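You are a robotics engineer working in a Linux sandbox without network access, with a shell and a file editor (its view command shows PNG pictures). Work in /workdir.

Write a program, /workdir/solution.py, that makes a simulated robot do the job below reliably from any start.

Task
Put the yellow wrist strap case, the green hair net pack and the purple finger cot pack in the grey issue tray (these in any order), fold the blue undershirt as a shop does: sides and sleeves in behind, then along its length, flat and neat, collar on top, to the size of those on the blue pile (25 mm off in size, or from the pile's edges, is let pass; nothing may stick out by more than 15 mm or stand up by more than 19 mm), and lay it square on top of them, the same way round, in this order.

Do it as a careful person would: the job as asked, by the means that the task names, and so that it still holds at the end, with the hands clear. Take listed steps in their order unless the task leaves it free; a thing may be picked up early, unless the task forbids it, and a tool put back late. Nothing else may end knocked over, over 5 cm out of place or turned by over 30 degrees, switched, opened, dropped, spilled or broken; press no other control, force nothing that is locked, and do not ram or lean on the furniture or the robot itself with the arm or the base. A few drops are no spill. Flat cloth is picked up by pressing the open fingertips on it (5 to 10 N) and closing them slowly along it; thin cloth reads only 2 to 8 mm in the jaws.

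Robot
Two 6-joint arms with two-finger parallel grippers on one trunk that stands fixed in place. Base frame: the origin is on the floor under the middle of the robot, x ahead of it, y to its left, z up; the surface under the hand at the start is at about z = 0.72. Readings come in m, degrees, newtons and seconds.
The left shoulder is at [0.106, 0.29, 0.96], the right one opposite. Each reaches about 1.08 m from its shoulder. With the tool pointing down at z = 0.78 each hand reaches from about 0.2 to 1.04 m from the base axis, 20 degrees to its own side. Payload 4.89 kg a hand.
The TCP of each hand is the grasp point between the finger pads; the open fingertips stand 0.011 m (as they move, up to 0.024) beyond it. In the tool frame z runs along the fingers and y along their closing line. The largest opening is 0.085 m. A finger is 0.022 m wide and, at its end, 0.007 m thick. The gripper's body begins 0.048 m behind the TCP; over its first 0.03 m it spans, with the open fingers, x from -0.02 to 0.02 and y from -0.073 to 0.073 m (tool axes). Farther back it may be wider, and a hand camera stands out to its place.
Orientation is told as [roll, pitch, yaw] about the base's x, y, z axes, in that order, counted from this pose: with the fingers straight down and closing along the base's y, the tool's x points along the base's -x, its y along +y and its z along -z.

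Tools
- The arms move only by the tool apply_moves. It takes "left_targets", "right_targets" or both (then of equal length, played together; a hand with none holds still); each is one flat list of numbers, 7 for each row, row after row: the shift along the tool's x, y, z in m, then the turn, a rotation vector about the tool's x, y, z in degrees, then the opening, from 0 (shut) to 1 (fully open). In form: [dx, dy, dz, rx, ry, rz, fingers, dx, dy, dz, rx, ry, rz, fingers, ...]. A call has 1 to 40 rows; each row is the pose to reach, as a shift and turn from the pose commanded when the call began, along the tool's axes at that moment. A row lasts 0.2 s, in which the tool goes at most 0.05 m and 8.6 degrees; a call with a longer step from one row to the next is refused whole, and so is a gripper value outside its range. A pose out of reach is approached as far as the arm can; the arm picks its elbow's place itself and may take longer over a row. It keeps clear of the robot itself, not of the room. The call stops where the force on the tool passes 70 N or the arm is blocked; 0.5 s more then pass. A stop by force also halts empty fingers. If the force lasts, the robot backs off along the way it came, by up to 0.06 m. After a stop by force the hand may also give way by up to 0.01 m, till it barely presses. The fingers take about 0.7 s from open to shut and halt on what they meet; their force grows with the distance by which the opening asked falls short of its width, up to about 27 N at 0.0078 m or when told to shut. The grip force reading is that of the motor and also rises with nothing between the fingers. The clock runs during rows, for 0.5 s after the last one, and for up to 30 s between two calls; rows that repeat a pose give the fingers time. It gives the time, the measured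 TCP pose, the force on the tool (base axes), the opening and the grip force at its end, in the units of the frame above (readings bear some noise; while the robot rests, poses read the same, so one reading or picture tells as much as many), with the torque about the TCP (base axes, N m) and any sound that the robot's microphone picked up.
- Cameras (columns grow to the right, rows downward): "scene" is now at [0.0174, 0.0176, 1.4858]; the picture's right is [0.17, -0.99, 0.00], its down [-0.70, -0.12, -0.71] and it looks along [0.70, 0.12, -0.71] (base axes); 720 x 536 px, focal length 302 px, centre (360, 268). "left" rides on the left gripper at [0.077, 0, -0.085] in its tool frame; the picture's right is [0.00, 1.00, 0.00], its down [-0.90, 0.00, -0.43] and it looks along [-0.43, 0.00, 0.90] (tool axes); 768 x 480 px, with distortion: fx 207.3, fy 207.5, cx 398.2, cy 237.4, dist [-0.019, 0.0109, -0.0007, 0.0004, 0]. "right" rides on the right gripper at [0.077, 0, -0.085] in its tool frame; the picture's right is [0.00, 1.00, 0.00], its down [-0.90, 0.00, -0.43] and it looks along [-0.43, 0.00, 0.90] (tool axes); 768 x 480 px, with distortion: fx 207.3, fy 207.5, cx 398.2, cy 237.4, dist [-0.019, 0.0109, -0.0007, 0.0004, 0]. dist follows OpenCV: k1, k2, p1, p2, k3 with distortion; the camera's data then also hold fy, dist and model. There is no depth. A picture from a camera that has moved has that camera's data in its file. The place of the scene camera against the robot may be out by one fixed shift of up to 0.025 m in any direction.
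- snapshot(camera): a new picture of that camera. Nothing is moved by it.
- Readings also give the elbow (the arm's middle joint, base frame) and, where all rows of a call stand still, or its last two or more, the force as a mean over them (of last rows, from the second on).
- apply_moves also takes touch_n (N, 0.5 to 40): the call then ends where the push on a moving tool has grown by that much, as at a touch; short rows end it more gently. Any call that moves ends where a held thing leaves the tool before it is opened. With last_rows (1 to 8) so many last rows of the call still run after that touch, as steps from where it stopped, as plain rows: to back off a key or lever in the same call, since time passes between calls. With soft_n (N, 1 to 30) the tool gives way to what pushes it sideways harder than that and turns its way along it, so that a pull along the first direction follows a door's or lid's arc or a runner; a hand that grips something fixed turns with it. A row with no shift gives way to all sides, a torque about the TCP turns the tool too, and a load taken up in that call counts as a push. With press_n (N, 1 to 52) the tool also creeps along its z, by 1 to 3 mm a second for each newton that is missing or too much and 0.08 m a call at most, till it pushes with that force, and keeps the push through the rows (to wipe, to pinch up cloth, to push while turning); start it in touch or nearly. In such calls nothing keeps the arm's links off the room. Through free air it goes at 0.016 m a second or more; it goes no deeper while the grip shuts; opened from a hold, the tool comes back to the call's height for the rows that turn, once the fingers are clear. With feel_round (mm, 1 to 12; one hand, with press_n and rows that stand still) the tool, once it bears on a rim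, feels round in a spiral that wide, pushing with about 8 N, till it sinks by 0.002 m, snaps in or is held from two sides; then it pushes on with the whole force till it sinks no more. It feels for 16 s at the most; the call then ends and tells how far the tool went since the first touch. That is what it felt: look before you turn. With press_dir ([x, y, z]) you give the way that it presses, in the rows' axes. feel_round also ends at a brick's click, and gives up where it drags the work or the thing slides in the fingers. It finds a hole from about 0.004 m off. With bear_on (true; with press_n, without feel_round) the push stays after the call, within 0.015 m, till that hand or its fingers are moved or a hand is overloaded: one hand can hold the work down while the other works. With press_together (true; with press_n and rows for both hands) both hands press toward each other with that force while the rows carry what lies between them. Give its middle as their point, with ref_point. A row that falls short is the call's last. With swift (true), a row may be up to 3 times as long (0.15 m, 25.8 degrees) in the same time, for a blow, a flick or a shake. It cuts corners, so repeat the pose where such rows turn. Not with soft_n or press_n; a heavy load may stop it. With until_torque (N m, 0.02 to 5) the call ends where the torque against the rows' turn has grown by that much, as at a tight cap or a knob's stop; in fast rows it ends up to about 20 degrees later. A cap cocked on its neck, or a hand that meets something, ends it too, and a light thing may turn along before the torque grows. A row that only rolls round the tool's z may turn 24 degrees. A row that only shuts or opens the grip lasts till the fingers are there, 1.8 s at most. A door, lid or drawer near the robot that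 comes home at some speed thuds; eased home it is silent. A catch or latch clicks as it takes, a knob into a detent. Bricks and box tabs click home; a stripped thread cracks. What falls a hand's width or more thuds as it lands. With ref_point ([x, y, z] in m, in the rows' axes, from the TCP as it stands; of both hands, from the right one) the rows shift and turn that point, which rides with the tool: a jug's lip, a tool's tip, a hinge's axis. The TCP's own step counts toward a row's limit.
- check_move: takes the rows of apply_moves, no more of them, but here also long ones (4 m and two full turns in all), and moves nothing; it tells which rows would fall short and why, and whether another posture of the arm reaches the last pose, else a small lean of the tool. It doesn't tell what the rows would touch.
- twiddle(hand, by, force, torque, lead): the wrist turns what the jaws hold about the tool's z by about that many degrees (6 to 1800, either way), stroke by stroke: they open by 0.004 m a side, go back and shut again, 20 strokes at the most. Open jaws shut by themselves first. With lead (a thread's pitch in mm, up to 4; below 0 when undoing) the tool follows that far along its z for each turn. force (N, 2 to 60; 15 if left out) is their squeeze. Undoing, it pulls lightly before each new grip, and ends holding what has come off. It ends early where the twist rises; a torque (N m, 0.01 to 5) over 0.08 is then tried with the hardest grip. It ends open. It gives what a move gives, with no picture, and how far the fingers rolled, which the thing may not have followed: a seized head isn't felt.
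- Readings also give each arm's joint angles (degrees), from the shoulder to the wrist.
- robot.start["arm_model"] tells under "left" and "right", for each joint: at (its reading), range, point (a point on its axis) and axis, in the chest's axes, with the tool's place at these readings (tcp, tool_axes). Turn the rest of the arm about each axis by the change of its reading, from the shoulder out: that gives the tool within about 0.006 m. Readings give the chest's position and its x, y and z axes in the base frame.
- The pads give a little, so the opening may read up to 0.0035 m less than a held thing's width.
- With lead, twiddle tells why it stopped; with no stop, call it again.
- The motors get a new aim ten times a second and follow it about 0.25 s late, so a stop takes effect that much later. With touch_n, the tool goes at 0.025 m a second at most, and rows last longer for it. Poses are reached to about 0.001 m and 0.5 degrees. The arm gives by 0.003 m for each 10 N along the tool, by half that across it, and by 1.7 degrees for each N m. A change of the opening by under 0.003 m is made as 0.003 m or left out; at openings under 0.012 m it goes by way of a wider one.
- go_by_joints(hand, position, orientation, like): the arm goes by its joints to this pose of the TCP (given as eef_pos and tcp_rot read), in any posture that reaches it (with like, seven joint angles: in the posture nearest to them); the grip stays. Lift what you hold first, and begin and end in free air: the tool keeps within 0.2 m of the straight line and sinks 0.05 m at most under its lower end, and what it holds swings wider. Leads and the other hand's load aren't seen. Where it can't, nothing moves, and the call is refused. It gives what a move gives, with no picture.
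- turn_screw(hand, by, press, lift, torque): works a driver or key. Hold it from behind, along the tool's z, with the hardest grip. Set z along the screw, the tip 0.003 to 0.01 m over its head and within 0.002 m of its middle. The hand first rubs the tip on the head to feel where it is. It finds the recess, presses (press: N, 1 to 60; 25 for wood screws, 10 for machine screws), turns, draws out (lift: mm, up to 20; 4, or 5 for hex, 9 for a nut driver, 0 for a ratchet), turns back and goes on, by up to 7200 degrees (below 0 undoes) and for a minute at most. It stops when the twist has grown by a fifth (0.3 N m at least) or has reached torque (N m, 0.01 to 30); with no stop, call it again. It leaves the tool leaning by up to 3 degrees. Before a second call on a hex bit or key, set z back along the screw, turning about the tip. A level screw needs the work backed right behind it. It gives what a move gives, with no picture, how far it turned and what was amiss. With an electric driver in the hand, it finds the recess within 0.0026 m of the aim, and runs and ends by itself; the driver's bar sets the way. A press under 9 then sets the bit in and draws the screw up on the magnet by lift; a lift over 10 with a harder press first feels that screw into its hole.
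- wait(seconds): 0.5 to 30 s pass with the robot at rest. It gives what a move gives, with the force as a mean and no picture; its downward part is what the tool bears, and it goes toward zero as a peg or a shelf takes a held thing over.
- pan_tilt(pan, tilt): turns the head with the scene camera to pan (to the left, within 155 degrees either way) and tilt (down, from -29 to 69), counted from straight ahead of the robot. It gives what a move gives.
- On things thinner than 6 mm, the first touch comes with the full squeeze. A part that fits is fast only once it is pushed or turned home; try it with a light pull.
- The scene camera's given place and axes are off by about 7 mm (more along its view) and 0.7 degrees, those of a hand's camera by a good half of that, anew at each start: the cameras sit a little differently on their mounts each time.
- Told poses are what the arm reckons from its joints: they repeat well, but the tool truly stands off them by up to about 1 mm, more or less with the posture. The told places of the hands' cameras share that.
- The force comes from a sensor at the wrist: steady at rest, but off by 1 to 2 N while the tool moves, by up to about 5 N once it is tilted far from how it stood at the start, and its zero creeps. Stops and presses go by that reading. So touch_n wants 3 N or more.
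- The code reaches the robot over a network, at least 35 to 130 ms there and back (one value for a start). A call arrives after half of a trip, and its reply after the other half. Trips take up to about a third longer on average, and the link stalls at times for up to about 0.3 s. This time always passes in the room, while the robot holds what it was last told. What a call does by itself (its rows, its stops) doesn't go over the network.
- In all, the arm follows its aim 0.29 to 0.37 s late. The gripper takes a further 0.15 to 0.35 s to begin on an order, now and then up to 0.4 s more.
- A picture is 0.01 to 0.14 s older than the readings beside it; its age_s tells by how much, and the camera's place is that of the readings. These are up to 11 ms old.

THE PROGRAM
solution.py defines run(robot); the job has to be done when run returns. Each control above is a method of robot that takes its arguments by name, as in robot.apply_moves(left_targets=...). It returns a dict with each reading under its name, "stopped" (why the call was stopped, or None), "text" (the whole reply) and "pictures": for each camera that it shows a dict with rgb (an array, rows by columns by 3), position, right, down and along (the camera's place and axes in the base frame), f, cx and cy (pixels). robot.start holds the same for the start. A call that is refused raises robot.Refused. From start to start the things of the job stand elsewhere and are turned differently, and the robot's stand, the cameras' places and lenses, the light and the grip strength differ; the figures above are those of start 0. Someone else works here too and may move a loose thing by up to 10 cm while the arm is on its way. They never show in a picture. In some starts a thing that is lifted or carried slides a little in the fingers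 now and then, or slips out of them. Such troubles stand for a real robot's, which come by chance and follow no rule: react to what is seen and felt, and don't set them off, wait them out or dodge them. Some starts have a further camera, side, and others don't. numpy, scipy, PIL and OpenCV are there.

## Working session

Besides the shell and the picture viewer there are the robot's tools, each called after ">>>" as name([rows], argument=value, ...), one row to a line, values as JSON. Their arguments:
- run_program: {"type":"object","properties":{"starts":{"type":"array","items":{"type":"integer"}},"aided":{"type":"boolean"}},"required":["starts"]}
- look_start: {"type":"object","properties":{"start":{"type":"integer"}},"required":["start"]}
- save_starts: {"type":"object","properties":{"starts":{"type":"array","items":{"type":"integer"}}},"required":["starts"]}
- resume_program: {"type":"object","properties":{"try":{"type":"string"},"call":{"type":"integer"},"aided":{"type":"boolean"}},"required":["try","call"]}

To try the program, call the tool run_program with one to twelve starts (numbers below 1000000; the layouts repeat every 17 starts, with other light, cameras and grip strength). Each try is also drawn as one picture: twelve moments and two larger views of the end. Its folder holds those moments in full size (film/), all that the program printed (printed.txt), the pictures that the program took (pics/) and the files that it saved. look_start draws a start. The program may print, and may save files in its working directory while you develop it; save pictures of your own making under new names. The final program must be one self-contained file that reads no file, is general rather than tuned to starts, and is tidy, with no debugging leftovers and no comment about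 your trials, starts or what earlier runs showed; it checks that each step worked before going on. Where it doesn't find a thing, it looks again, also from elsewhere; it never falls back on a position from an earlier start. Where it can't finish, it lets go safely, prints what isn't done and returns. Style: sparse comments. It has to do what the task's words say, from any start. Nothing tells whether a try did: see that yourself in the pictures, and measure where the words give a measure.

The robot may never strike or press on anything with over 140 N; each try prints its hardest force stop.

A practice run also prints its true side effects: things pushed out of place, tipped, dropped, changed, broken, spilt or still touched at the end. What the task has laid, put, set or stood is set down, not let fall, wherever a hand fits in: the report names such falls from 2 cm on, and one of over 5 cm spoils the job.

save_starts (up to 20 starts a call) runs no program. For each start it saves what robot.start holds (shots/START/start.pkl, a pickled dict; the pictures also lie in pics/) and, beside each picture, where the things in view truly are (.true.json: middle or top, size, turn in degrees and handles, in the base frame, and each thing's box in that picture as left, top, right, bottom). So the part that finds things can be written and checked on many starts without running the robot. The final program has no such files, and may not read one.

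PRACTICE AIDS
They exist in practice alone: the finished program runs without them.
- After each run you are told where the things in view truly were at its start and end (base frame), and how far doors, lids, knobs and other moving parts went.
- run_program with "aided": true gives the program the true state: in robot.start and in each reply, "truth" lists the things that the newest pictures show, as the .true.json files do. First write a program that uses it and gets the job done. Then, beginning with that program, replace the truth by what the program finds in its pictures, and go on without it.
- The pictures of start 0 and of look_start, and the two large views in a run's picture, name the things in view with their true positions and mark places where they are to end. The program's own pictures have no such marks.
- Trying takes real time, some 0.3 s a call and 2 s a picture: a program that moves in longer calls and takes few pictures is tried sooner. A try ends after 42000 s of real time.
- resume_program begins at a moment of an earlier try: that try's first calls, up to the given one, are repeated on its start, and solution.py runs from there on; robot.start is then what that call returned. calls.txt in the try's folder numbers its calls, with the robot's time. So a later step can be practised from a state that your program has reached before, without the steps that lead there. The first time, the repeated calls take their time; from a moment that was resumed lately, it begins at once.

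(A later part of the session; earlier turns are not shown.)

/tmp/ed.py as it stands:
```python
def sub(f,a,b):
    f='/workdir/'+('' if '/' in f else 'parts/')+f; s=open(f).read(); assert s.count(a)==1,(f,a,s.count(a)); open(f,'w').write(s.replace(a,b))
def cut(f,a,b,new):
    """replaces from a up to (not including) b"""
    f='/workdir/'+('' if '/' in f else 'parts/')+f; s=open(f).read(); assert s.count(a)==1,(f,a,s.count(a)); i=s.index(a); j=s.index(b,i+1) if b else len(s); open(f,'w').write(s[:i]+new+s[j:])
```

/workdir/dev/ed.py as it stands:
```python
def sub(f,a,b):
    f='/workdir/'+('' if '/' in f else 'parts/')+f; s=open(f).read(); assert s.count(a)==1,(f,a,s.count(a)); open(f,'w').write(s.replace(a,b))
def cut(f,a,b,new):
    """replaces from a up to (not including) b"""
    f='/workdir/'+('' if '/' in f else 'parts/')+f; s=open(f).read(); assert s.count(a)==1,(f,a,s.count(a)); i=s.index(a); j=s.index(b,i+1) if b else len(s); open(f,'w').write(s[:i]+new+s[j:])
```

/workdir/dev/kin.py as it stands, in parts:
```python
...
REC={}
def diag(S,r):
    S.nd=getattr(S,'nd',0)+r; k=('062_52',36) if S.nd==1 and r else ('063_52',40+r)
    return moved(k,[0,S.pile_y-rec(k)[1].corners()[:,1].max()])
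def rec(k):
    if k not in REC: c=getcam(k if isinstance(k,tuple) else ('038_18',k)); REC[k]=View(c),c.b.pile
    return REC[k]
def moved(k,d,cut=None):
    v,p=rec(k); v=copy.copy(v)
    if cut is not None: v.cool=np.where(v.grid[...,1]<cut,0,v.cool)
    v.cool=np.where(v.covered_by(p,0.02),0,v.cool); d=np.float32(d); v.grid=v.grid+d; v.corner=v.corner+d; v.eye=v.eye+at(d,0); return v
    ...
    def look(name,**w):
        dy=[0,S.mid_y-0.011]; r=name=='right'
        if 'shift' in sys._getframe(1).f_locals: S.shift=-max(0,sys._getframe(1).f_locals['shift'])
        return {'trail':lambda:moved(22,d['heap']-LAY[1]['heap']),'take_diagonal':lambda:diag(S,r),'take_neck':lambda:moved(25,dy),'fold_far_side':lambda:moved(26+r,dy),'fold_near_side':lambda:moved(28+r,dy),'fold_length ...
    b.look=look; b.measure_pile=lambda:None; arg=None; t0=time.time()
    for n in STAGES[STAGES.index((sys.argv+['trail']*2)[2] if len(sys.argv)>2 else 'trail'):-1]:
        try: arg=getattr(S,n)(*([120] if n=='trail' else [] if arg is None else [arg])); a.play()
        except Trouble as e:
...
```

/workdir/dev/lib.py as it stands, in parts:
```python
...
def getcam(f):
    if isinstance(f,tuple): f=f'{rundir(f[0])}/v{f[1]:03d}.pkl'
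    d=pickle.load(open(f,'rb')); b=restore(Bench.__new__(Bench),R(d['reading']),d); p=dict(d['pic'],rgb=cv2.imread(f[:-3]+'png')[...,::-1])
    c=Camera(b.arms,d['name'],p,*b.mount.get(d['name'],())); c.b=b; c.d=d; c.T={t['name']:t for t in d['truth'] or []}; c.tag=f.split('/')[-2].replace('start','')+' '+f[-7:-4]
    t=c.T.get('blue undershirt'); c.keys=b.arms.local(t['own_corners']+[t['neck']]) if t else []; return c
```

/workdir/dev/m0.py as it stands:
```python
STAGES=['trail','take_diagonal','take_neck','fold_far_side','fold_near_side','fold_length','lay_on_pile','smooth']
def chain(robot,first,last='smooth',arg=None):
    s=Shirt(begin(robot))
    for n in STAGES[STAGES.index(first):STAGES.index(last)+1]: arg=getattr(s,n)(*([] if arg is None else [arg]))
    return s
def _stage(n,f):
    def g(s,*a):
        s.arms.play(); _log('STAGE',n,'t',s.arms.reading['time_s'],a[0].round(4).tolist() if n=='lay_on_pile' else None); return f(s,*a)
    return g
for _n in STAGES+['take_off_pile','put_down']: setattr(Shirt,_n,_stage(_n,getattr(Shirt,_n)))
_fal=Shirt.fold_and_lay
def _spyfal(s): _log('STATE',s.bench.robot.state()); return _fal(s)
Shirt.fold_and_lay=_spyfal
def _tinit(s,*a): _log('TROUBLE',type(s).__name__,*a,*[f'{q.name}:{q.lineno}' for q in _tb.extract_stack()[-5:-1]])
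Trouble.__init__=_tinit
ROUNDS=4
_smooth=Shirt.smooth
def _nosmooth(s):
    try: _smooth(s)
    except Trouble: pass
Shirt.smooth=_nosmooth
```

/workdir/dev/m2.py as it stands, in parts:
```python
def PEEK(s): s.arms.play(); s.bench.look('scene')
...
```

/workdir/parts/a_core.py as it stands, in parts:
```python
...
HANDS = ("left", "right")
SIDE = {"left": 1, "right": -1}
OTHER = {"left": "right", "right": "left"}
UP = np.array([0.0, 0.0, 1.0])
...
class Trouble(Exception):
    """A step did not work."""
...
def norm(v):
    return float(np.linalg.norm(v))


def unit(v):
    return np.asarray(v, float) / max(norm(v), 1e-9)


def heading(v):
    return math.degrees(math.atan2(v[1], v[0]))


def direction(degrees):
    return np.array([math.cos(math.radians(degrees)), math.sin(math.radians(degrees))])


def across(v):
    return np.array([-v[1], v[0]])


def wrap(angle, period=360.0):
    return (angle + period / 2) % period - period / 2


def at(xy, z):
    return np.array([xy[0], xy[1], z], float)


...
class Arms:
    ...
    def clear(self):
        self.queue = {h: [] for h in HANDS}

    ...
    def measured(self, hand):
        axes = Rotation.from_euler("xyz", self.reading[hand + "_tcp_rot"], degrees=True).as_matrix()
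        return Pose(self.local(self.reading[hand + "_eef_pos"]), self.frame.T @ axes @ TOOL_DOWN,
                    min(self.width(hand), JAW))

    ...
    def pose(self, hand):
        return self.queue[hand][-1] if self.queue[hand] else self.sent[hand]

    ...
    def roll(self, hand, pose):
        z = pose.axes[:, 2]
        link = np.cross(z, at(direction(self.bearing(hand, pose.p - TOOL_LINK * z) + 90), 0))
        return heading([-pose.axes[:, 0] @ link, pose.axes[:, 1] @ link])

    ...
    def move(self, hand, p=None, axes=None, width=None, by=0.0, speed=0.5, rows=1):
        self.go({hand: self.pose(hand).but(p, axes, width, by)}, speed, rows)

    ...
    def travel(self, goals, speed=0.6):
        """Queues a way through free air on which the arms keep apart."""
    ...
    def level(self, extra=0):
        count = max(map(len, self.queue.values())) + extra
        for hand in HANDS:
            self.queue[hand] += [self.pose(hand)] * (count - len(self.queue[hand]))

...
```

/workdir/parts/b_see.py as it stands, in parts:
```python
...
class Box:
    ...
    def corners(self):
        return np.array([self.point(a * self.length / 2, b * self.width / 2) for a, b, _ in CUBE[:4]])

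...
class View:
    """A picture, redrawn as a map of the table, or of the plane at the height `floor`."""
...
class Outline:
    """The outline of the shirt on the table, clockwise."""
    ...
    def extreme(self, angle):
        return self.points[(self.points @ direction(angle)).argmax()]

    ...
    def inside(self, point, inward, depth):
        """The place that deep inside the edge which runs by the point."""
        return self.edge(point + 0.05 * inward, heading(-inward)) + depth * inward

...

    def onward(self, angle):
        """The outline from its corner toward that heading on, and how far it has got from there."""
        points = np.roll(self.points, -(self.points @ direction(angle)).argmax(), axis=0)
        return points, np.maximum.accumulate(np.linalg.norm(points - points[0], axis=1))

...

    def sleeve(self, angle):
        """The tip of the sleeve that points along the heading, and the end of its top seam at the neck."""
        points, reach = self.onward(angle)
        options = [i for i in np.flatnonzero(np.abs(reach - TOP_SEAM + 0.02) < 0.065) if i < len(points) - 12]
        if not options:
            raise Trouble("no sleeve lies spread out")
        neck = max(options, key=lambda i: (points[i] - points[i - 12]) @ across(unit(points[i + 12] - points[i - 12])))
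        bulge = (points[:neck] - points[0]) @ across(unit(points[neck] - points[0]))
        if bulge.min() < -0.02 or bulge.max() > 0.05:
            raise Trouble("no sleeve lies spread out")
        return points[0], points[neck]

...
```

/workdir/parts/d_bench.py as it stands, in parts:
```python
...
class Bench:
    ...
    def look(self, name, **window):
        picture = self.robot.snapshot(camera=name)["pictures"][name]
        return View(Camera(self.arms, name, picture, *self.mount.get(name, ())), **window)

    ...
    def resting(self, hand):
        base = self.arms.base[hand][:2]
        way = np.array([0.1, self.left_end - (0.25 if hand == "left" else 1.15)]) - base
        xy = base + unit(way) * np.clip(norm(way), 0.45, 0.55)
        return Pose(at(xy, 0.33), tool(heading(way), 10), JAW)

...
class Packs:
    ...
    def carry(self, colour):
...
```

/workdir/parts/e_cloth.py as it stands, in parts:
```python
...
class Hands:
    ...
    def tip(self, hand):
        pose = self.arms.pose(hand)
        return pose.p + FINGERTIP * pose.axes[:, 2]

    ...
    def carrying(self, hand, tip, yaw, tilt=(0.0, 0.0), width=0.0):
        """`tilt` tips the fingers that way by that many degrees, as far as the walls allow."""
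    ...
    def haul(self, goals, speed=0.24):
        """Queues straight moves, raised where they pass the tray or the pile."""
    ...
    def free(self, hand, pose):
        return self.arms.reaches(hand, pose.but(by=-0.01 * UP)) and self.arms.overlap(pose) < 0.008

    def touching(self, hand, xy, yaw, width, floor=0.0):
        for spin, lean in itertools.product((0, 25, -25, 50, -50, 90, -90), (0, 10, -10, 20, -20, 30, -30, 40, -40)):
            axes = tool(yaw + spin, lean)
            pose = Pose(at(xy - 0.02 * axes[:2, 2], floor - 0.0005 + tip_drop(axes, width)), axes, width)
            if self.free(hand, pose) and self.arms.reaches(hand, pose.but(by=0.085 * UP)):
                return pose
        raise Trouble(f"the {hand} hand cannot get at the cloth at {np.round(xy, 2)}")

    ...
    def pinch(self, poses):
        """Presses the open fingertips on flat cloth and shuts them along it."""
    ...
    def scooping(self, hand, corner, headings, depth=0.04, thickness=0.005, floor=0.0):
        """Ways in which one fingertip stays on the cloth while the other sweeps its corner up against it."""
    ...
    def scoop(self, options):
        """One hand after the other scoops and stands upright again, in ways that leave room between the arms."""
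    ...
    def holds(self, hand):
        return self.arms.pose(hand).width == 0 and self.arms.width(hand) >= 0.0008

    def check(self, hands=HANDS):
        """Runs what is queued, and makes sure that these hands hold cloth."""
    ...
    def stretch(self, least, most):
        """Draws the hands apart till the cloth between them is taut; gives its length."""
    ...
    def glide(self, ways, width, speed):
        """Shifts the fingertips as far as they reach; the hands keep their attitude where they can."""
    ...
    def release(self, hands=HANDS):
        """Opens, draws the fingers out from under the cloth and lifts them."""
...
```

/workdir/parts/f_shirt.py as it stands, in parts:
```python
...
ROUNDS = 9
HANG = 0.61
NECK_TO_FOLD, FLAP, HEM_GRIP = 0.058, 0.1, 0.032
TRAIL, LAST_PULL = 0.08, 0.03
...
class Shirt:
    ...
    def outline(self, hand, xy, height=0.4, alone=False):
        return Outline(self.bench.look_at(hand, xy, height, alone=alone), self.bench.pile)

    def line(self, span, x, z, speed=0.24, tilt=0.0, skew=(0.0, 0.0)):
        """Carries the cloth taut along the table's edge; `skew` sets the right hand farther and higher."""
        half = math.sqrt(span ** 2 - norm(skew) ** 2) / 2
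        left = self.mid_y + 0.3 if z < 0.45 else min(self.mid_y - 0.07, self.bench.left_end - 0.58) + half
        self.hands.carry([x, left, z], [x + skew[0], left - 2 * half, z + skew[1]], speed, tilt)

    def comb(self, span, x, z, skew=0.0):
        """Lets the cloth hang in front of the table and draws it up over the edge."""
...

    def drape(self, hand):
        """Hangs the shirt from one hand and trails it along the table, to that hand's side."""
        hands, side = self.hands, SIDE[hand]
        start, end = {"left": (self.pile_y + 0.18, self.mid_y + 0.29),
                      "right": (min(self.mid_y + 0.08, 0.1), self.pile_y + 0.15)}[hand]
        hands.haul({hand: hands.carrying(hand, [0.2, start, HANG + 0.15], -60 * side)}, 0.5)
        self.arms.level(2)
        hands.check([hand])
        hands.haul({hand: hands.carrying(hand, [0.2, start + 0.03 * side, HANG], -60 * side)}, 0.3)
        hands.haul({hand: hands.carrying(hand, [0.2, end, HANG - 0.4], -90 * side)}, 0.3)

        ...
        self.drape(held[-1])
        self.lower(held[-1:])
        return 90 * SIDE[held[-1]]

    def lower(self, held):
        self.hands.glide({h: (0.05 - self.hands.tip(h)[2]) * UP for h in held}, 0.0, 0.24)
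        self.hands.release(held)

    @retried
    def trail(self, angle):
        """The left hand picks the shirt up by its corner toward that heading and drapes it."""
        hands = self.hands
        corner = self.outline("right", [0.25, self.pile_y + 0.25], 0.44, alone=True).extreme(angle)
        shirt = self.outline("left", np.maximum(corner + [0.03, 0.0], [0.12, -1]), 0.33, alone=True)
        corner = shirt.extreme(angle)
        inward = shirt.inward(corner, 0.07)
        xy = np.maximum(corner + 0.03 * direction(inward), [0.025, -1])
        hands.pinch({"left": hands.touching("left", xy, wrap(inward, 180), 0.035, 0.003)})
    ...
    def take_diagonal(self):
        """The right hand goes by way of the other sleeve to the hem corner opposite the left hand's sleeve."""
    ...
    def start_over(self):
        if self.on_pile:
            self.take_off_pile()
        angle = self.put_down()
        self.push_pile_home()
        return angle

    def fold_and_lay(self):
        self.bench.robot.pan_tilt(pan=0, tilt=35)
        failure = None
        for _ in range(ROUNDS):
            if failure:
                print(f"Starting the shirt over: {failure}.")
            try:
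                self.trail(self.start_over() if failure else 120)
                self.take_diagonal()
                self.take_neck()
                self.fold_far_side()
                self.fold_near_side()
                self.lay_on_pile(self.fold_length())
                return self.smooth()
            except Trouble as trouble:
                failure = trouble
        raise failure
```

View /workdir/v/c.png

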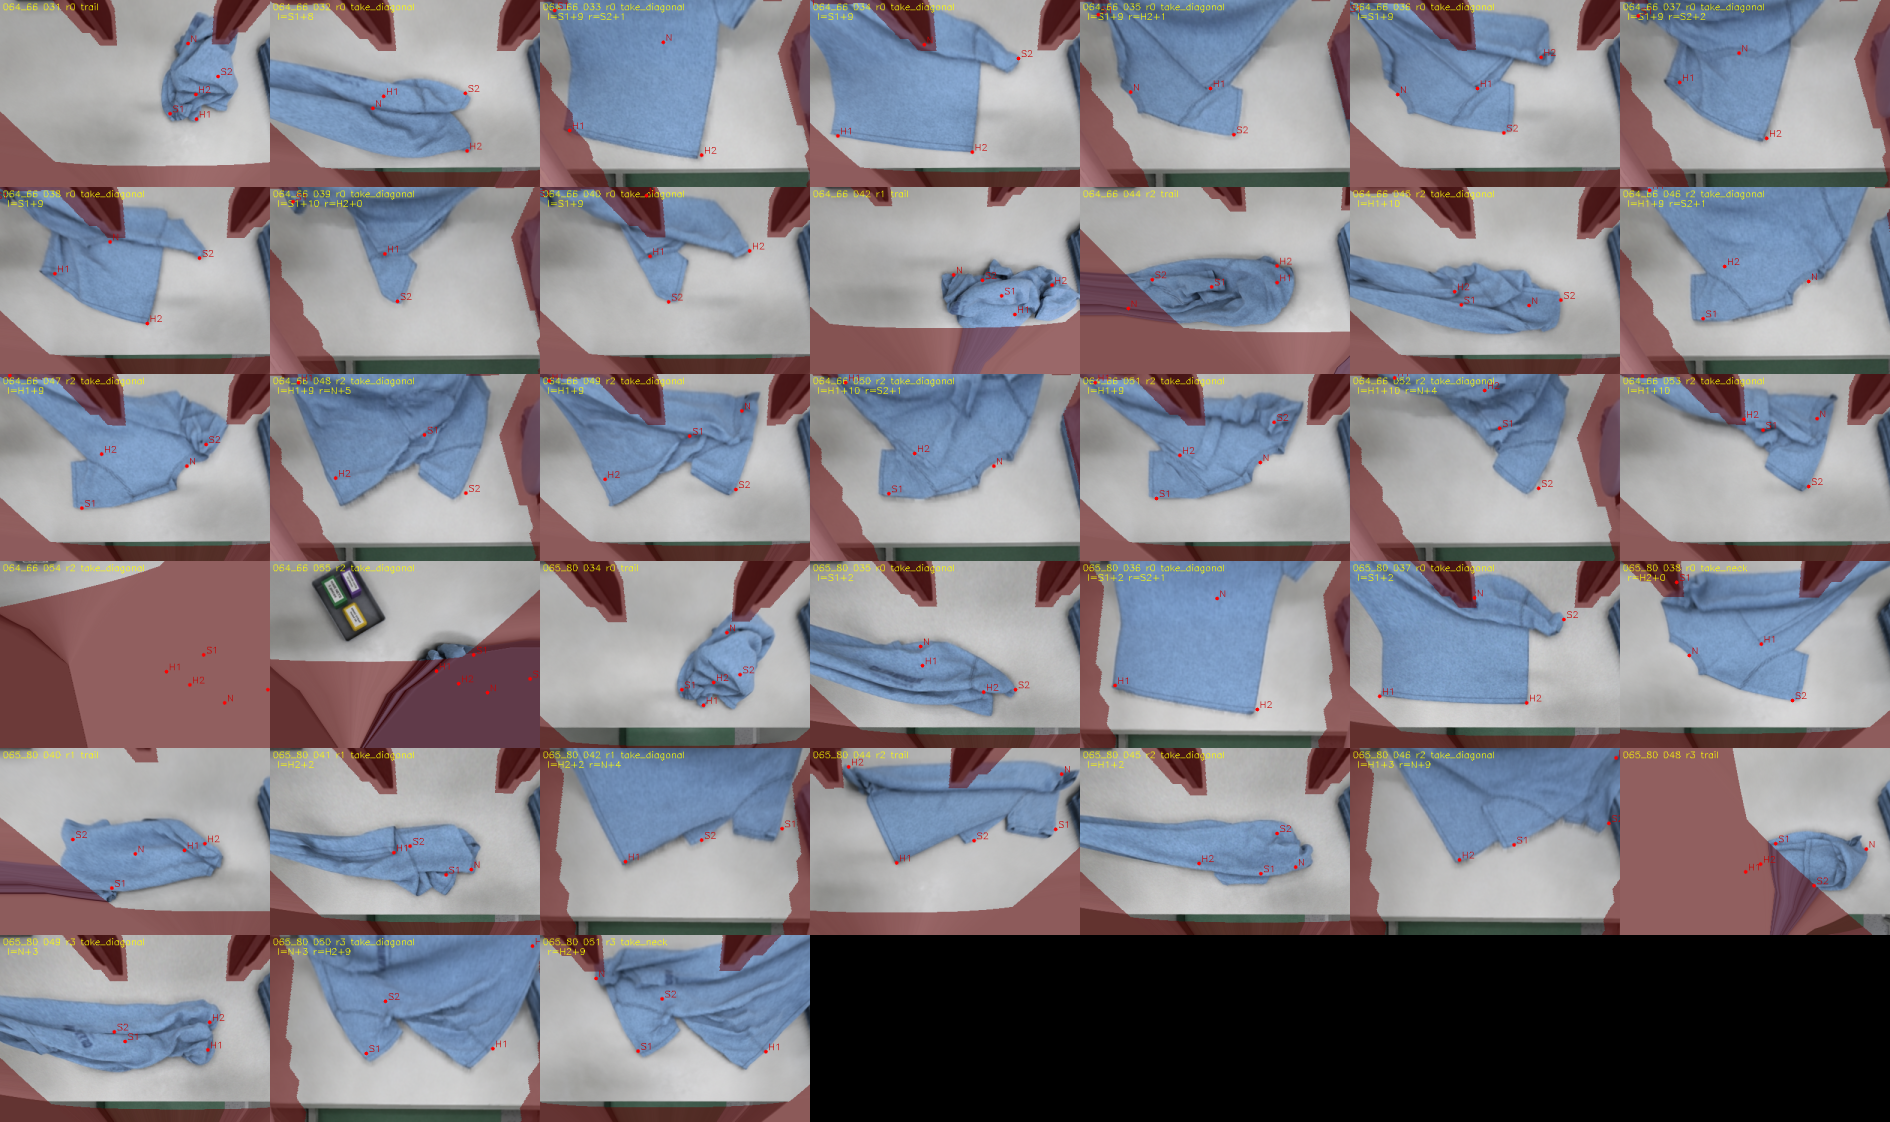

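View /workdir/v/b.png

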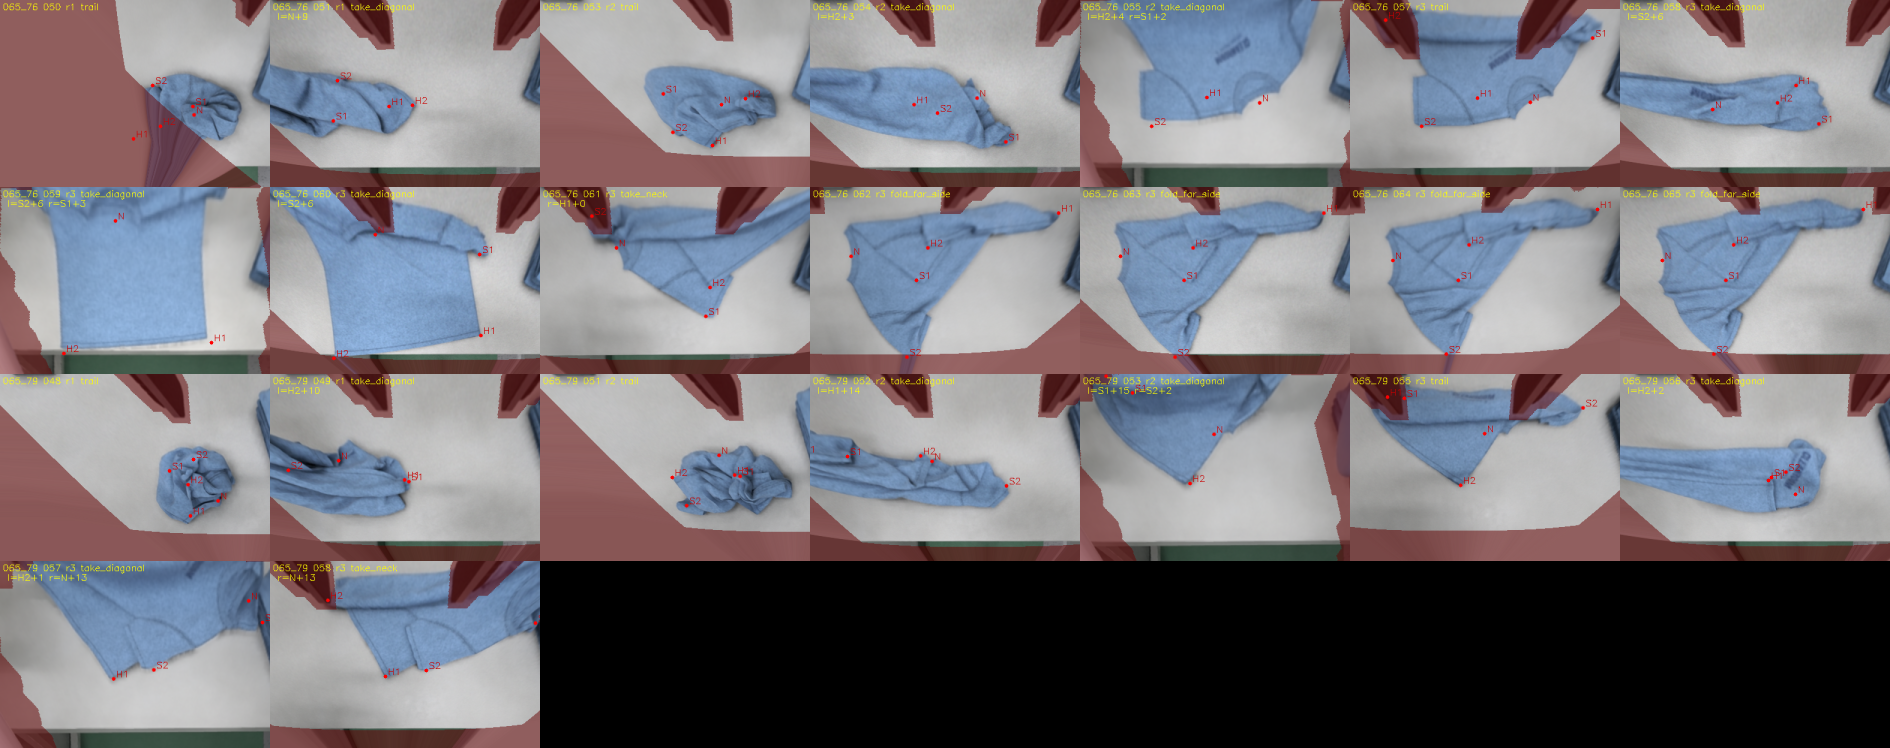

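```bash
cd /workdir && cp -r parts parts_bak_065 && cd dev && grep -E '^STAGE|^#' ../runs/065_start86/log.txt | grep -A1 '^STAGE' | grep -v '^--' | cut -c1-26 | head -18 | paste - - ; python - <<'E'
from ed import *
sub('f_shirt.py','''left = self.mid_y + 0.3 if z < 0.45''','''left = self.mid_y + min(0.3, half + 0.02) if z < 0.45''')
cut('f_shirt.py','    def drape(self, hand):','''    @retried
    def fold_far_side''','''    def drape(self, hand, length):
        """Hangs the shirt from one hand and trails it along the table, to that hand's side."""
        hands, side = self.hands, SIDE[hand]
        start, end = {"left": (self.pile_y + 0.18, self.mid_y + 0.29),
                      "right": (min(self.mid_y + 0.08, 0.1), self.pile_y + 0.15)}[hand]
        hands.haul({hand: hands.carrying(hand, [0.2, start, LONGEST_HANG + 0.02], -60 * side)}, 0.5)
        self.arms.level(2)
        hands.check([hand])
        hands.haul({hand: hands.carrying(hand, [0.2, start + 0.03 * side, length], -60 * side)}, 0.3)
        hands.haul({hand: hands.carrying(hand, [0.2, end, length - 0.4], -90 * side)}, 0.3)

    def put_down(self):
        """Lays what the hands hold on the table; gives the heading toward a corner that then lies free."""
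        arms, hands = self.arms, self.hands
        arms.clear()
        held = [h for h in HANDS if hands.holds(h)]
        hands.release([h for h in HANDS if h not in held and arms.pose(h).width < 0.03])
        if all(x > 0.33 and y > self.pile_y and z < 0.2 for x, y, z in map(hands.tip, held)):
            self.lower(held)
            return 180
        hands.release(held[:-1])
        arms.travel({OTHER[held[-1]]: self.bench.resting(OTHER[held[-1]])})
        self.drape(held[-1], LONGEST_HANG)
        self.lower(held[-1:])
        return -90 * SIDE[held[-1]]

    def lower(self, held):
        hands = self.hands
        hands.glide({h: np.array([0.0, -0.05 * SIDE[h], 0.06 - hands.tip(h)[2]]) for h in held}, 0.0, 0.24)
        hands.release(held)

    def keep_only(self, hand):
        """The other hand lets go; this one turns the way the cloth will at the next grip."""
        self.lower([OTHER[hand]])
        self.hands.haul({hand: self.hands.carrying(hand, [0.42, self.mid_y + 0.28 * SIDE[hand], 0.16], 90 * SIDE[hand])}, 0.3)

    @retried
    def trail(self, angle, length):
        """The left hand picks the shirt up by its corner toward that heading and drapes it."""
        hands = self.hands
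        corner = self.outline("right", [0.25, self.pile_y + 0.25], 0.44, alone=True).extreme(angle)
        shirt = self.outline("left", np.maximum(corner + [0.03, 0.0], [0.12, -1]), 0.33, alone=True)
        corner = shirt.extreme(angle)
        inward = shirt.inward(corner, 0.07)
        xy = np.maximum(corner + 0.03 * direction(inward), [0.025, -1])
        hands.pinch({"left": hands.touching("left", xy, wrap(inward, 180), 0.035, 0.003)})
        self.arms.move("left", by=0.085 * UP)
        self.drape("left", length)

    @retried
    def take_corners(self, aims):
        """Each hand scoops up the corner toward a heading, along a second one."""
        options = {}
        for hand, (angle, inward) in aims.items():
            corner = self.outline(hand, [0.2, self.mid_y + 0.15 * SIDE[hand]], 0.36).extreme(angle)
            options[hand] = self.hands.scooping(hand, corner, inward + np.array([0, 15, 30]) * -np.sign(inward))
        self.hands.scoop(options)
        self.hands.glide({h: 0.05 * UP for h in aims}, 0.0, 0.3)

    def spread(self, least):
        self.line(np.clip(self.hands.span(), 0.36, least - 0.02), 0.12, 0.52, 0.45)
        return self.hands.stretch(least, 0.76) - 0.015

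    def take_hem(self):
        """Changes grips, from the trailing end on, till the hands hold both corners of the hem."""
        self.take_corners({"right": (-75, 72)})
        for _ in range(3):
            self.comb(self.spread(0.53), 0.44, 0.16)
            shirt = Outline(self.bench.look("scene"), self.bench.pile)
            if abs(shirt.straight_edge(210, 1, 0.42) - 90) < 22:
                self.lower(HANDS)
                return self.take_corners({h: (140 * SIDE[h], -38 * SIDE[h]) for h in HANDS})
            nearer = min(HANDS, key=lambda h: abs(self.hands.tip(h)[1] - shirt.extreme(180)[1]))
            side = SIDE[nearer]
            if abs(shirt.straight_edge(180, side, 0.28) - 35 * side) < 25:
                self.keep_only(nearer)
                return self.take_corners({OTHER[nearer]: (180, -10 * side)})
            self.keep_only(OTHER[nearer])
            self.take_corners({nearer: (160 * side, -35 * side)})
        raise Trouble("the hem does not come to lie free")

    def hang_by_hem(self):
        """Draws the collar up over the table's edge, and lets go with the left hand."""
        span = self.spread(0.38)
        if span > 0.5:
            raise Trouble("the hands do not hold the hem")
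        for x, z, speed in ((0.1, LONGEST_HANG, 0.45), (-0.08, LONGEST_HANG, 0.2), (-0.08, 0.3, 0.45), (0.44, 0.44, 0.24), (0.44, 0.16, 0.24)):
            self.line(span, x, z, speed)
        self.hands.check()
        PEEK(self)
        self.keep_only("right")

    @retried
    def take_neck(self):
        """The left hand takes the shirt beside the neck, above the right hand's corner, and both lay it out."""
        hands = self.hands
        shirt = self.outline("left", [0.2, self.mid_y + 0.05], 0.36)
        xy = np.maximum(shirt.inside(np.array([0.1, self.mid_y - 0.09]), direction(0), 0.021), [0.025, -1])
        hands.pinch({"left": hands.touching("left", xy, -20, 0.045)})
        hands.carry([0.1, self.mid_y + 0.05, 0.3], [0.35, self.mid_y - 0.3, 0.35], 0.45)
        self.line(0.54, 0.12, 0.5, 0.45, skew=(0, 0.1))
        span = hands.stretch(0.56, 0.7)
        self.comb(span - 0.01, 0.37, 0.07, np.interp(span, (0.56, 0.68), (0.03, 0.1)))
        hands.carry(at(hands.tip("left")[:2] - [0, 0.005], 0.045), at(hands.tip("right")[:2] + [0, 0.005], 0.03))
        hands.release()

''')
sub('f_shirt.py','HANG = 0.61\n','SLEEVE_HANG, LONGEST_HANG = 0.61, 0.74\n')
sub('f_shirt.py','''                self.trail(self.start_over() if failure else 120)
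                self.take_diagonal()
''','''                self.trail(*(self.start_over(), LONGEST_HANG) if failure else (120, SLEEVE_HANG))
                self.take_hem()
                self.hang_by_hem()
''')
cut('b_see.py','    def onward(self, angle):','    def sleeve(self','''    def onward(self, angle, sense=1):
        """The outline from its corner toward that heading on, and how far it has got from there."""
        points = self.points[::sense]
        points = np.roll(points, -(points @ direction(angle)).argmax(), axis=0)
        return points, np.maximum.accumulate(np.linalg.norm(points - points[0], axis=1))

    def straight_edge(self, angle, sense, length):
        """The heading of the edge that begins at the corner toward `angle`, or NaN if it is not straight that far."""
        points, reach = self.onward(angle, sense)
        edge = points[reach < length] - points[0]
        straight = norm(edge[-1]) > length - 0.03 and np.abs(edge @ across(unit(edge[-1]))).max() < 0.016
        return heading(edge[-1]) if straight else math.nan

''')
sub('dev/m0.py',"'take_diagonal',","'take_hem','hang_by_hem',")
E
cat > cl.py <<'E'
"""cl.py batches: classes of the combed states against what the hands hold"""
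from lib import *
import re
NM=['H1','H2','S2','S1','N']
for d in sorted(sum((glob.glob(f'/workdir/runs/{b}_*') for b in sys.argv[1].split(',')),[])):
    for k in re.findall(r'snap v(\d+) scene',open(d+'/log.txt').read().split('STAGE trail',1)[-1] if 'STAGE trail' in open(d+'/log.txt').read() else ''):
        c=getcam(f'{d}/v{k}.pkl'); a=c.b.arms; held=''; T={}
        if not len(c.keys): continue
        for h in HANDS:
            q=a.measured(h); T[h]=q.p; e=np.linalg.norm(c.keys-q.p-0.02*q.axes[:,2],axis=1); held+=' %s%+d'%(NM[e.argmin()],e.min()*100)
        try: o=Outline(View(c),c.b.pile)
        except Trouble: continue
        n=min(HANDS,key=lambda h:abs(T[h][1]-o.extreme(180)[1])); e=o.straight_edge(210,1,0.42)
        if not(abs(e-90)<12 and held.count('S')==2): print(c.tag,held,'%.2f'%norm(T['left']-T['right']),'%.0f'%e,n[0],'%.0f'%o.straight_edge(180,SIDE[n],0.28),end=' | ')
E
python cl.py 064,065
```

```text
STAGE trail t 110.2 None	#53 [116s t=113.3] 5 |l [0
STAGE take_diagonal t 126.	#59 [381s t=128.2] 5 |l [0
STAGE take_neck t 169.8 No	#70 [1368s t=171.8] 6 |l [
STAGE fold_far_side t 194.	#79 [1734s t=196.1] 6 |l [
STAGE fold_near_side t 215	#89 [2004s t=217.8] 6 |l [
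STAGE fold_length t 236.3 	#95 [2257s t=238.2] 6 |l [
STAGE lay_on_pile t 261.1 	#102 [2617s t=264.2] 7 |l 
STAGE take_off_pile t 299.	#115 [3410s t=304.5] 18 |l
STAGE put_down t 317.6 Non	#121 [3835s t=320.5] 11 |l
064_66 033  S1+9 S2+1 0.60 nan r -14 | 064_66 035  S1+9 H2+1 0.62 nan r nan | 064_66 037  S1+9 S2+2 0.59 nan r -19 | 064_66 039  S1+10 H2+0 0.60 nan l nan | 064_66 046  H1+9 S2+1 0.68 nan l nan | 064_66 048  H1+9 N+5 0.56 nan l 24 | 064_66 050  H1+10 S2+1 0.65 nan l nan | 064_66 052  H1+10 N+4 0.56 nan r nan | 064_75 039  N+20 H2+11 0.71 nan r -46 | 064_75 041  N+21 H2+3 0.63 nan r -35 | 064_75 043  N+21 H2+3 0.61 nan l nan | 064_75 045  N+21 H2+3 0.61 nan r nan | 065_76 055  H2+4 S1+2 0.65 nan l nan | 065_78 035  S1+8 H2+3 0.61 nan r nan | 065_78 042  S1+3 H2+4 0.68 nan r nan | 065_78 051  S1+2 H2+3 0.70 nan r nan | 065_78 060  H1+10 S2+2 0.70 nan l nan | 065_79 053  S1+15 S2+2 0.59 nan l 54 | 065_79 057  H2+1 N+13 0.69 nan r 18 | 065_80 042  H2+2 N+4 0.67 nan l 28 | 065_80 046  H1+3 N+9 0.75 nan l 33 | 065_80 050  N+3 H2+9 0.72 nan r nan | 065_85 052  S2+3 H1+0 0.74 nan r nan | 065_85 057  H1+4 S2+2 0.74 nan l nan | 065_85 061  S2+9 H1+1 0.68 nan r nan | 065_86 054  N+8 H2+1 0.57 nan r -36 | 065_86 059  H1+2 S2+4 0.74 nan l nan | 065_86 063  S2+3 H1+0 0.68 nan r nan | 065_87 037  S1+1 S2+1 0.60 nan r nan | 065_89 050  S2+1 H2+17 0.56 nan r nan | 065_89 060  H1+2 S2+6 0.74 nan l nan | 
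```

```bash
cd /workdir/dev && python - <<'E'
from ed import *
sub('b_see.py','norm(edge[-1]) > length - 0.03','norm(edge[-1]) > 0.7 * length')
cut('dev/kin.py','def diag(S,r):','def rec(k)','''ROUTE=os.environ.get('ROUTE','a')
def diag(S,name):
    S.nd=getattr(S,'nd',0)+(name=='scene'); k=('065_86',36) if S.nd==0 else {'a':('065_86',37,38),'b':('065_80',42,44),'c':('065_86',54,55),'d':('065_78',42,43),'e':('065_76',55,57)}[ROUTE[S.nd-1]]
    k=(k[0],k[1] if name=='scene' else k[-1])
    return moved(k,[0,S.pile_y-rec(k)[1].corners()[:,1].max()])
''')
sub('dev/kin.py',"'take_diagonal':lambda:diag(S,r),'take_neck':lambda:moved(25,dy)","'take_hem':lambda:diag(S,name),'take_neck':lambda:moved(('065_86',38),dy)")
sub('dev/kin.py',"[120] if n=='trail'","[120,0.61 if ROUTE=='a' else 0.74] if n=='trail'")
sub('dev/kin.py',"else 'trail'):-1]","else 'trail'):int(os.environ.get('LAST',-1))]")
E
python cl.py 064,065 | tr '|' '\n' | grep -E 'S[12].*S[12]'; nproc; for r in a b c da ea; do (ROUTE=$r LAST=4 python kin.py '[0,1,2,3,4,5,6,7,8,9,10,11,12,15,16]' > /tmp/k_$r.txt 2>&1 &) ; done; sleep 100; for r in a b c da ea; do echo $r; cut -c1-250 /tmp/k_$r.txt | sed -E 's/mid [-0-9.]+ //; s/cpu [0-9]+//' | tr '\n' '|'; echo; done
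```

```text
 064_66 037  S1+9 S2+2 0.59 nan r -19 
 065_79 053  S1+15 S2+2 0.59 nan l 54 
2
a
0 t 13.7  ('hang_by_hem', ['hang_by_hem:125'], 'the hands do not hold the hem', '')|1 t 0.0  ('hang_by_hem', ['hang_by_hem:125'], 'the hands do not hold the hem', '') ('take_neck', ['attempt', 'take_neck:138', 'pinch'], 'a move is out of reach or brings the arms too', "('left',([0.089,-0.054,0.106]),([0.,0.,-1.]),True,|2 t 14.3  ('take_hem', ['take_hem:111', 'attempt', 'take_corners'], 'the left hand cannot get at the corner at [0.', '') ('hang_by_hem', ['hang_by_hem:125'], 'the hands do not hold the hem', '')|3 t 0.0  ('hang_by_hem', ['hang_by_hem:125'], 'the hands do not hold the hem', '') ('take_neck', ['attempt', 'take_neck:138', 'pinch'], 'a move is out of reach or brings the arms too', "('left',([0.089,-0.107,0.106]),([0.,-0.,-1.]),Tru|4 t 0.0  ('hang_by_hem', ['hang_by_hem:125'], 'the hands do not hold the hem', '') ('take_neck', ['attempt', 'take_neck:138', 'pinch'], 'a move is out of reach or brings the arms too', "('left',([0.126,-0.004,0.153]),([-0.,0.,-1.]),True|5 t 13.3  ('hang_by_hem', ['hang_by_hem:125'], 'the hands do not hold the hem', '')|6 t 0.0  ('hang_by_hem', ['hang_by_hem:125'], 'the hands do not hold the hem', '') ('take_neck', ['attempt', 'take_neck:138', 'pinch'], 'a move is out of reach or brings the arms too', "('left',([0.089,0.055,0.106]),([0.,0.,-1.]),True,-|7 t 0.0  ('hang_by_hem', ['hang_by_hem:125'], 'the hands do not hold the hem', '') ('take_neck', ['attempt', 'take_neck:138', 'pinch'], 'a move is out of reach or brings the arms too', "('left',([0.089,-0.007,0.106]),([0.,0.,-1.]),True,|8 t 0.0  ('hang_by_hem', ['hang_by_hem:125'], 'the hands do not hold the hem', '') ('take_neck', ['attempt', 'take_neck:138', 'pinch'], 'a move is out of reach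 or brings the arms too', "('left',([0.089,0.051,0.106]),([0.,0.,-1.]),True,-|9 t 13.1  ('take_hem', ['take_hem:111', 'attempt', 'take_corners'], 'the left hand cannot get at the corner at [0.', '') ('hang_by_hem', ['hang_by_hem:125'], 'the hands do not hold the hem', '')|10 t 0.0  ('hang_by_hem', ['hang_by_hem:125'], 'the hands do not hold the hem', '') ('take_neck', ['attempt', 'take_neck:138', 'pinch'], 'a move is out of reach or brings the arms too', "('left',([0.066,-0.014,0.179]),([0.16,-0.06,-0.98|11 t 13.1  ('hang_by_hem', ['hang_by_hem:125'], 'the hands do not hold the hem', '')|12 t 0.0  ('hang_by_hem', ['hang_by_hem:125'], 'the hands do not hold the hem', '') ('take_neck', ['attempt', 'take_neck:138', 'pinch'], 'a move is out of reach or brings the arms too', "('left',([0.089,-0.071,0.106]),([0.,-0.,-1.]),Tru|15 t 0.0  ('hang_by_hem', ['hang_by_hem:125'], 'the hands do not hold the hem', '') ('take_neck', ['attempt', 'take_neck:138', 'pinch'], 'a move is out of reach or brings the arms too', "('left',([0.089,0.098,0.106]),([0.,-0.,-1.]),True|16 t 13.1  ('hang_by_hem', ['hang_by_hem:125'], 'the hands do not hold the hem', '')|
b
0 t 13.7  ('hang_by_hem', ['hang_by_hem:125'], 'the hands do not hold the hem', '')|1 t 0.0  ('hang_by_hem', ['hang_by_hem:125'], 'the hands do not hold the hem', '') ('take_neck', ['attempt', 'take_neck:138', 'pinch'], 'a move is out of reach or brings the arms too', "('left',([0.089,-0.054,0.106]),([0.,0.,-1.]),True,|2 t 14.3  ('take_hem', ['take_hem:116', 'attempt', 'take_corners'], 'the right hand cannot get at the corner at [0', '') ('hang_by_hem', ['hang_by_hem:125'], 'the hands do not hold the hem', '')|3 t 0.0  ('hang_by_hem', ['hang_by_hem:125'], 'the hands do not hold the hem', '') ('take_neck', ['attempt', 'take_neck:138', 'pinch'],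 'a move is out of reach or brings the arms too', "('left',([0.089,-0.107,0.106]),([0.,-0.,-1.]),Tru|4 t 0.0  ('hang_by_hem', ['hang_by_hem:125'], 'the hands do not hold the hem', '') ('take_neck', ['attempt', 'take_neck:138', 'pinch'], 'a move is out of reach or brings the arms too', "('left',([0.126,-0.004,0.153]),([-0.,0.,-1.]),True|5 t 13.3  ('hang_by_hem', ['hang_by_hem:125'], 'the hands do not hold the hem', '')|6 t 0.0  ('hang_by_hem', ['hang_by_hem:125'], 'the hands do not hold the hem', '') ('take_neck', ['attempt', 'take_neck:138', 'pinch'], 'a move is out of reach or brings the arms too', "('left',([0.089,0.055,0.106]),([0.,0.,-1.]),True,-|7 t 0.0  ('hang_by_hem', ['hang_by_hem:125'], 'the hands do not hold the hem', '') ('take_neck', ['attempt', 'take_neck:138', 'pinch'], 'a move is out of reach or brings the arms too', "('left',([0.089,-0.007,0.106]),([0.,0.,-1.]),True,|8 t 0.0  ('hang_by_hem', ['hang_by_hem:125'], 'the hands do not hold the hem', '') ('take_neck', ['attempt', 'take_neck:138', 'pinch'], 'a move is out of reach or brings the arms too', "('left',([0.089,0.051,0.106]),([0.,0.,-1.]),True,-|9 t 13.1  ('hang_by_hem', ['hang_by_hem:125'], 'the hands do not hold the hem', '')|10 t 0.0  ('hang_by_hem', ['hang_by_hem:125'], 'the hands do not hold the hem', '') ('take_neck', ['attempt', 'take_neck:138', 'pinch'], 'a move is out of reach or brings the arms too', "('left',([0.066,-0.014,0.179]),([0.16,-0.06,-0.98|11 t 13.1  ('hang_by_hem', ['hang_by_hem:125'], 'the hands do not hold the hem', '')|12 t 0.0  ('hang_by_hem', ['hang_by_hem:125'], 'the hands do not hold the hem', '') ('take_neck', ['attempt', 'take_neck:138', 'pinch'], 'a move is out of reach or brings the arms too', "('left',([0.089,-0.071,0.106]),([0.,-0.,-1.]),Tru|15 t 0.0  ('hang_by_hem',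 ['hang_by_hem:125'], 'the hands do not hold the hem', '') ('take_neck', ['attempt', 'take_neck:138', 'pinch'], 'a move is out of reach or brings the arms too', "('left',([0.089,0.098,0.106]),([0.,-0.,-1.]),True|16 t 13.1  ('hang_by_hem', ['hang_by_hem:125'], 'the hands do not hold the hem', '')|
c
0 t 13.7  ('hang_by_hem', ['hang_by_hem:125'], 'the hands do not hold the hem', '')|1 t 0.0  ('hang_by_hem', ['hang_by_hem:125'], 'the hands do not hold the hem', '') ('take_neck', ['attempt', 'take_neck:138', 'pinch'], 'a move is out of reach or brings the arms too', "('left',([0.089,-0.054,0.106]),([0.,0.,-1.]),True,|2 t 14.3  ('hang_by_hem', ['hang_by_hem:125'], 'the hands do not hold the hem', '')|3 t 0.0  ('hang_by_hem', ['hang_by_hem:125'], 'the hands do not hold the hem', '') ('take_neck', ['attempt', 'take_neck:138', 'pinch'], 'a move is out of reach or brings the arms too', "('left',([0.089,-0.107,0.106]),([0.,-0.,-1.]),Tru|4 t 0.0  ('hang_by_hem', ['hang_by_hem:125'], 'the hands do not hold the hem', '') ('take_neck', ['attempt', 'take_neck:138', 'pinch'], 'a move is out of reach or brings the arms too', "('left',([0.126,-0.004,0.153]),([-0.,0.,-1.]),True|5 t 13.3  ('hang_by_hem', ['hang_by_hem:125'], 'the hands do not hold the hem', '')|6 t 0.0  ('hang_by_hem', ['hang_by_hem:125'], 'the hands do not hold the hem', '') ('take_neck', ['attempt', 'take_neck:138', 'pinch'], 'a move is out of reach or brings the arms too', "('left',([0.089,0.055,0.106]),([0.,0.,-1.]),True,-|7 t 0.0  ('hang_by_hem', ['hang_by_hem:125'], 'the hands do not hold the hem', '') ('take_neck', ['attempt', 'take_neck:138', 'pinch'], 'a move is out of reach or brings the arms too', "('left',([0.089,-0.007,0.106]),([0.,0.,-1.]),True,|8 t 0.0  ('hang_by_hem', ['hang_by_hem:125'], 'the hands do not hold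 the hem', '') ('take_neck', ['attempt', 'take_neck:138', 'pinch'], 'a move is out of reach or brings the arms too', "('left',([0.089,0.051,0.106]),([0.,0.,-1.]),True,-|9 t 13.1  ('hang_by_hem', ['hang_by_hem:125'], 'the hands do not hold the hem', '')|10 t 0.0  ('hang_by_hem', ['hang_by_hem:125'], 'the hands do not hold the hem', '') ('take_neck', ['attempt', 'take_neck:138', 'pinch'], 'a move is out of reach or brings the arms too', "('left',([0.066,-0.014,0.179]),([0.16,-0.06,-0.98|11 t 13.1  ('hang_by_hem', ['hang_by_hem:125'], 'the hands do not hold the hem', '')|12 t 0.0  ('hang_by_hem', ['hang_by_hem:125'], 'the hands do not hold the hem', '') ('take_neck', ['attempt', 'take_neck:138', 'pinch'], 'a move is out of reach or brings the arms too', "('left',([0.089,-0.071,0.106]),([0.,-0.,-1.]),Tru|15 t 0.0  ('hang_by_hem', ['hang_by_hem:125'], 'the hands do not hold the hem', '') ('take_neck', ['attempt', 'take_neck:138', 'pinch'], 'a move is out of reach or brings the arms too', "('left',([0.089,0.098,0.106]),([0.,-0.,-1.]),True|16 t 13.1  ('hang_by_hem', ['hang_by_hem:125'], 'the hands do not hold the hem', '')|
da
0 t 13.7  ('hang_by_hem', ['hang_by_hem:125'], 'the hands do not hold the hem', '')|1 t 0.0  ('hang_by_hem', ['hang_by_hem:125'], 'the hands do not hold the hem', '') ('take_neck', ['attempt', 'take_neck:138', 'pinch'], 'a move is out of reach or brings the arms too', "('left',([0.089,-0.054,0.106]),([0.,0.,-1.]),True,|2 t 14.3  ('take_hem', ['take_hem:111', 'attempt', 'take_corners'], 'the left hand cannot get at the corner at [0.', '') ('hang_by_hem', ['hang_by_hem:125'], 'the hands do not hold the hem', '')|3 t 0.0  ('hang_by_hem', ['hang_by_hem:125'], 'the hands do not hold the hem', '') ('take_neck', ['attempt', 'take_neck:138', 'pinch'], 'a move is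 out of reach or brings the arms too', "('left',([0.089,-0.107,0.106]),([0.,-0.,-1.]),Tru|4 t 0.0  ('hang_by_hem', ['hang_by_hem:125'], 'the hands do not hold the hem', '') ('take_neck', ['attempt', 'take_neck:138', 'pinch'], 'a move is out of reach or brings the arms too', "('left',([0.126,-0.004,0.153]),([-0.,0.,-1.]),True|5 t 13.3  ('hang_by_hem', ['hang_by_hem:125'], 'the hands do not hold the hem', '')|6 t 0.0  ('hang_by_hem', ['hang_by_hem:125'], 'the hands do not hold the hem', '') ('take_neck', ['attempt', 'take_neck:138', 'pinch'], 'a move is out of reach or brings the arms too', "('left',([0.089,0.055,0.106]),([0.,0.,-1.]),True,-|7 t 0.0  ('hang_by_hem', ['hang_by_hem:125'], 'the hands do not hold the hem', '') ('take_neck', ['attempt', 'take_neck:138', 'pinch'], 'a move is out of reach or brings the arms too', "('left',([0.089,-0.007,0.106]),([0.,0.,-1.]),True,|8 t 0.0  ('hang_by_hem', ['hang_by_hem:125'], 'the hands do not hold the hem', '') ('take_neck', ['attempt', 'take_neck:138', 'pinch'], 'a move is out of reach or brings the arms too', "('left',([0.089,0.051,0.106]),([0.,0.,-1.]),True,-|9 t 13.1  ('take_hem', ['take_hem:111', 'attempt', 'take_corners'], 'the left hand cannot get at the corner at [0.', '') ('hang_by_hem', ['hang_by_hem:125'], 'the hands do not hold the hem', '')|10 t 0.0  ('hang_by_hem', ['hang_by_hem:125'], 'the hands do not hold the hem', '') ('take_neck', ['attempt', 'take_neck:138', 'pinch'], 'a move is out of reach or brings the arms too', "('left',([0.066,-0.014,0.179]),([0.16,-0.06,-0.98|11 t 13.1  ('hang_by_hem', ['hang_by_hem:125'], 'the hands do not hold the hem', '')|12 t 0.0  ('hang_by_hem', ['hang_by_hem:125'], 'the hands do not hold the hem', '') ('take_neck', ['attempt', 'take_neck:138', 'pinch'], 'a move is out of reach or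 brings the arms too', "('left',([0.089,-0.071,0.106]),([0.,-0.,-1.]),Tru|15 t 0.0  ('hang_by_hem', ['hang_by_hem:125'], 'the hands do not hold the hem', '') ('take_neck', ['attempt', 'take_neck:138', 'pinch'], 'a move is out of reach or brings the arms too', "('left',([0.089,0.098,0.106]),([0.,-0.,-1.]),True|16 t 13.1  ('hang_by_hem', ['hang_by_hem:125'], 'the hands do not hold the hem', '')|
ea
0 t 13.7  ('hang_by_hem', ['hang_by_hem:125'], 'the hands do not hold the hem', '')|1 t 0.0  ('hang_by_hem', ['hang_by_hem:125'], 'the hands do not hold the hem', '') ('take_neck', ['attempt', 'take_neck:138', 'pinch'], 'a move is out of reach or brings the arms too', "('left',([0.089,-0.054,0.106]),([0.,0.,-1.]),True,|2 t 14.3  ('take_hem', ['take_hem:111', 'attempt', 'take_corners'], 'the left hand cannot get at the corner at [0.', '') ('hang_by_hem', ['hang_by_hem:125'], 'the hands do not hold the hem', '')|3 t 0.0  ('hang_by_hem', ['hang_by_hem:125'], 'the hands do not hold the hem', '') ('take_neck', ['attempt', 'take_neck:138', 'pinch'], 'a move is out of reach or brings the arms too', "('left',([0.089,-0.107,0.106]),([0.,-0.,-1.]),Tru|4 t 0.0  ('hang_by_hem', ['hang_by_hem:125'], 'the hands do not hold the hem', '') ('take_neck', ['attempt', 'take_neck:138', 'pinch'], 'a move is out of reach or brings the arms too', "('left',([0.126,-0.004,0.153]),([-0.,0.,-1.]),True|5 t 13.3  ('hang_by_hem', ['hang_by_hem:125'], 'the hands do not hold the hem', '')|6 t 0.0  ('hang_by_hem', ['hang_by_hem:125'], 'the hands do not hold the hem', '') ('take_neck', ['attempt', 'take_neck:138', 'pinch'], 'a move is out of reach or brings the arms too', "('left',([0.089,0.055,0.106]),([0.,0.,-1.]),True,-|7 t 0.0  ('hang_by_hem', ['hang_by_hem:125'], 'the hands do not hold the hem', '') ('take_neck',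 ['attempt', 'take_neck:138', 'pinch'], 'a move is out of reach or brings the arms too', "('left',([0.089,-0.007,0.106]),([0.,0.,-1.]),True,|8 t 0.0  ('hang_by_hem', ['hang_by_hem:125'], 'the hands do not hold the hem', '') ('take_neck', ['attempt', 'take_neck:138', 'pinch'], 'a move is out of reach or brings the arms too', "('left',([0.089,0.051,0.106]),([0.,0.,-1.]),True,-|9 t 13.1  ('take_hem', ['take_hem:111', 'attempt', 'take_corners'], 'the left hand cannot get at the corner at [0.', '') ('hang_by_hem', ['hang_by_hem:125'], 'the hands do not hold the hem', '')|10 t 0.0  ('hang_by_hem', ['hang_by_hem:125'], 'the hands do not hold the hem', '') ('take_neck', ['attempt', 'take_neck:138', 'pinch'], 'a move is out of reach or brings the arms too', "('left',([0.066,-0.014,0.179]),([0.16,-0.06,-0.98|11 t 13.1  ('hang_by_hem', ['hang_by_hem:125'], 'the hands do not hold the hem', '')|12 t 0.0  ('hang_by_hem', ['hang_by_hem:125'], 'the hands do not hold the hem', '') ('take_neck', ['attempt', 'take_neck:138', 'pinch'], 'a move is out of reach or brings the arms too', "('left',([0.089,-0.071,0.106]),([0.,-0.,-1.]),Tru|15 t 0.0  ('hang_by_hem', ['hang_by_hem:125'], 'the hands do not hold the hem', '') ('take_neck', ['attempt', 'take_neck:138', 'pinch'], 'a move is out of reach or brings the arms too', "('left',([0.089,0.098,0.106]),([0.,-0.,-1.]),True|16 t 13.1  ('hang_by_hem', ['hang_by_hem:125'], 'the hands do not hold the hem', '')|
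```

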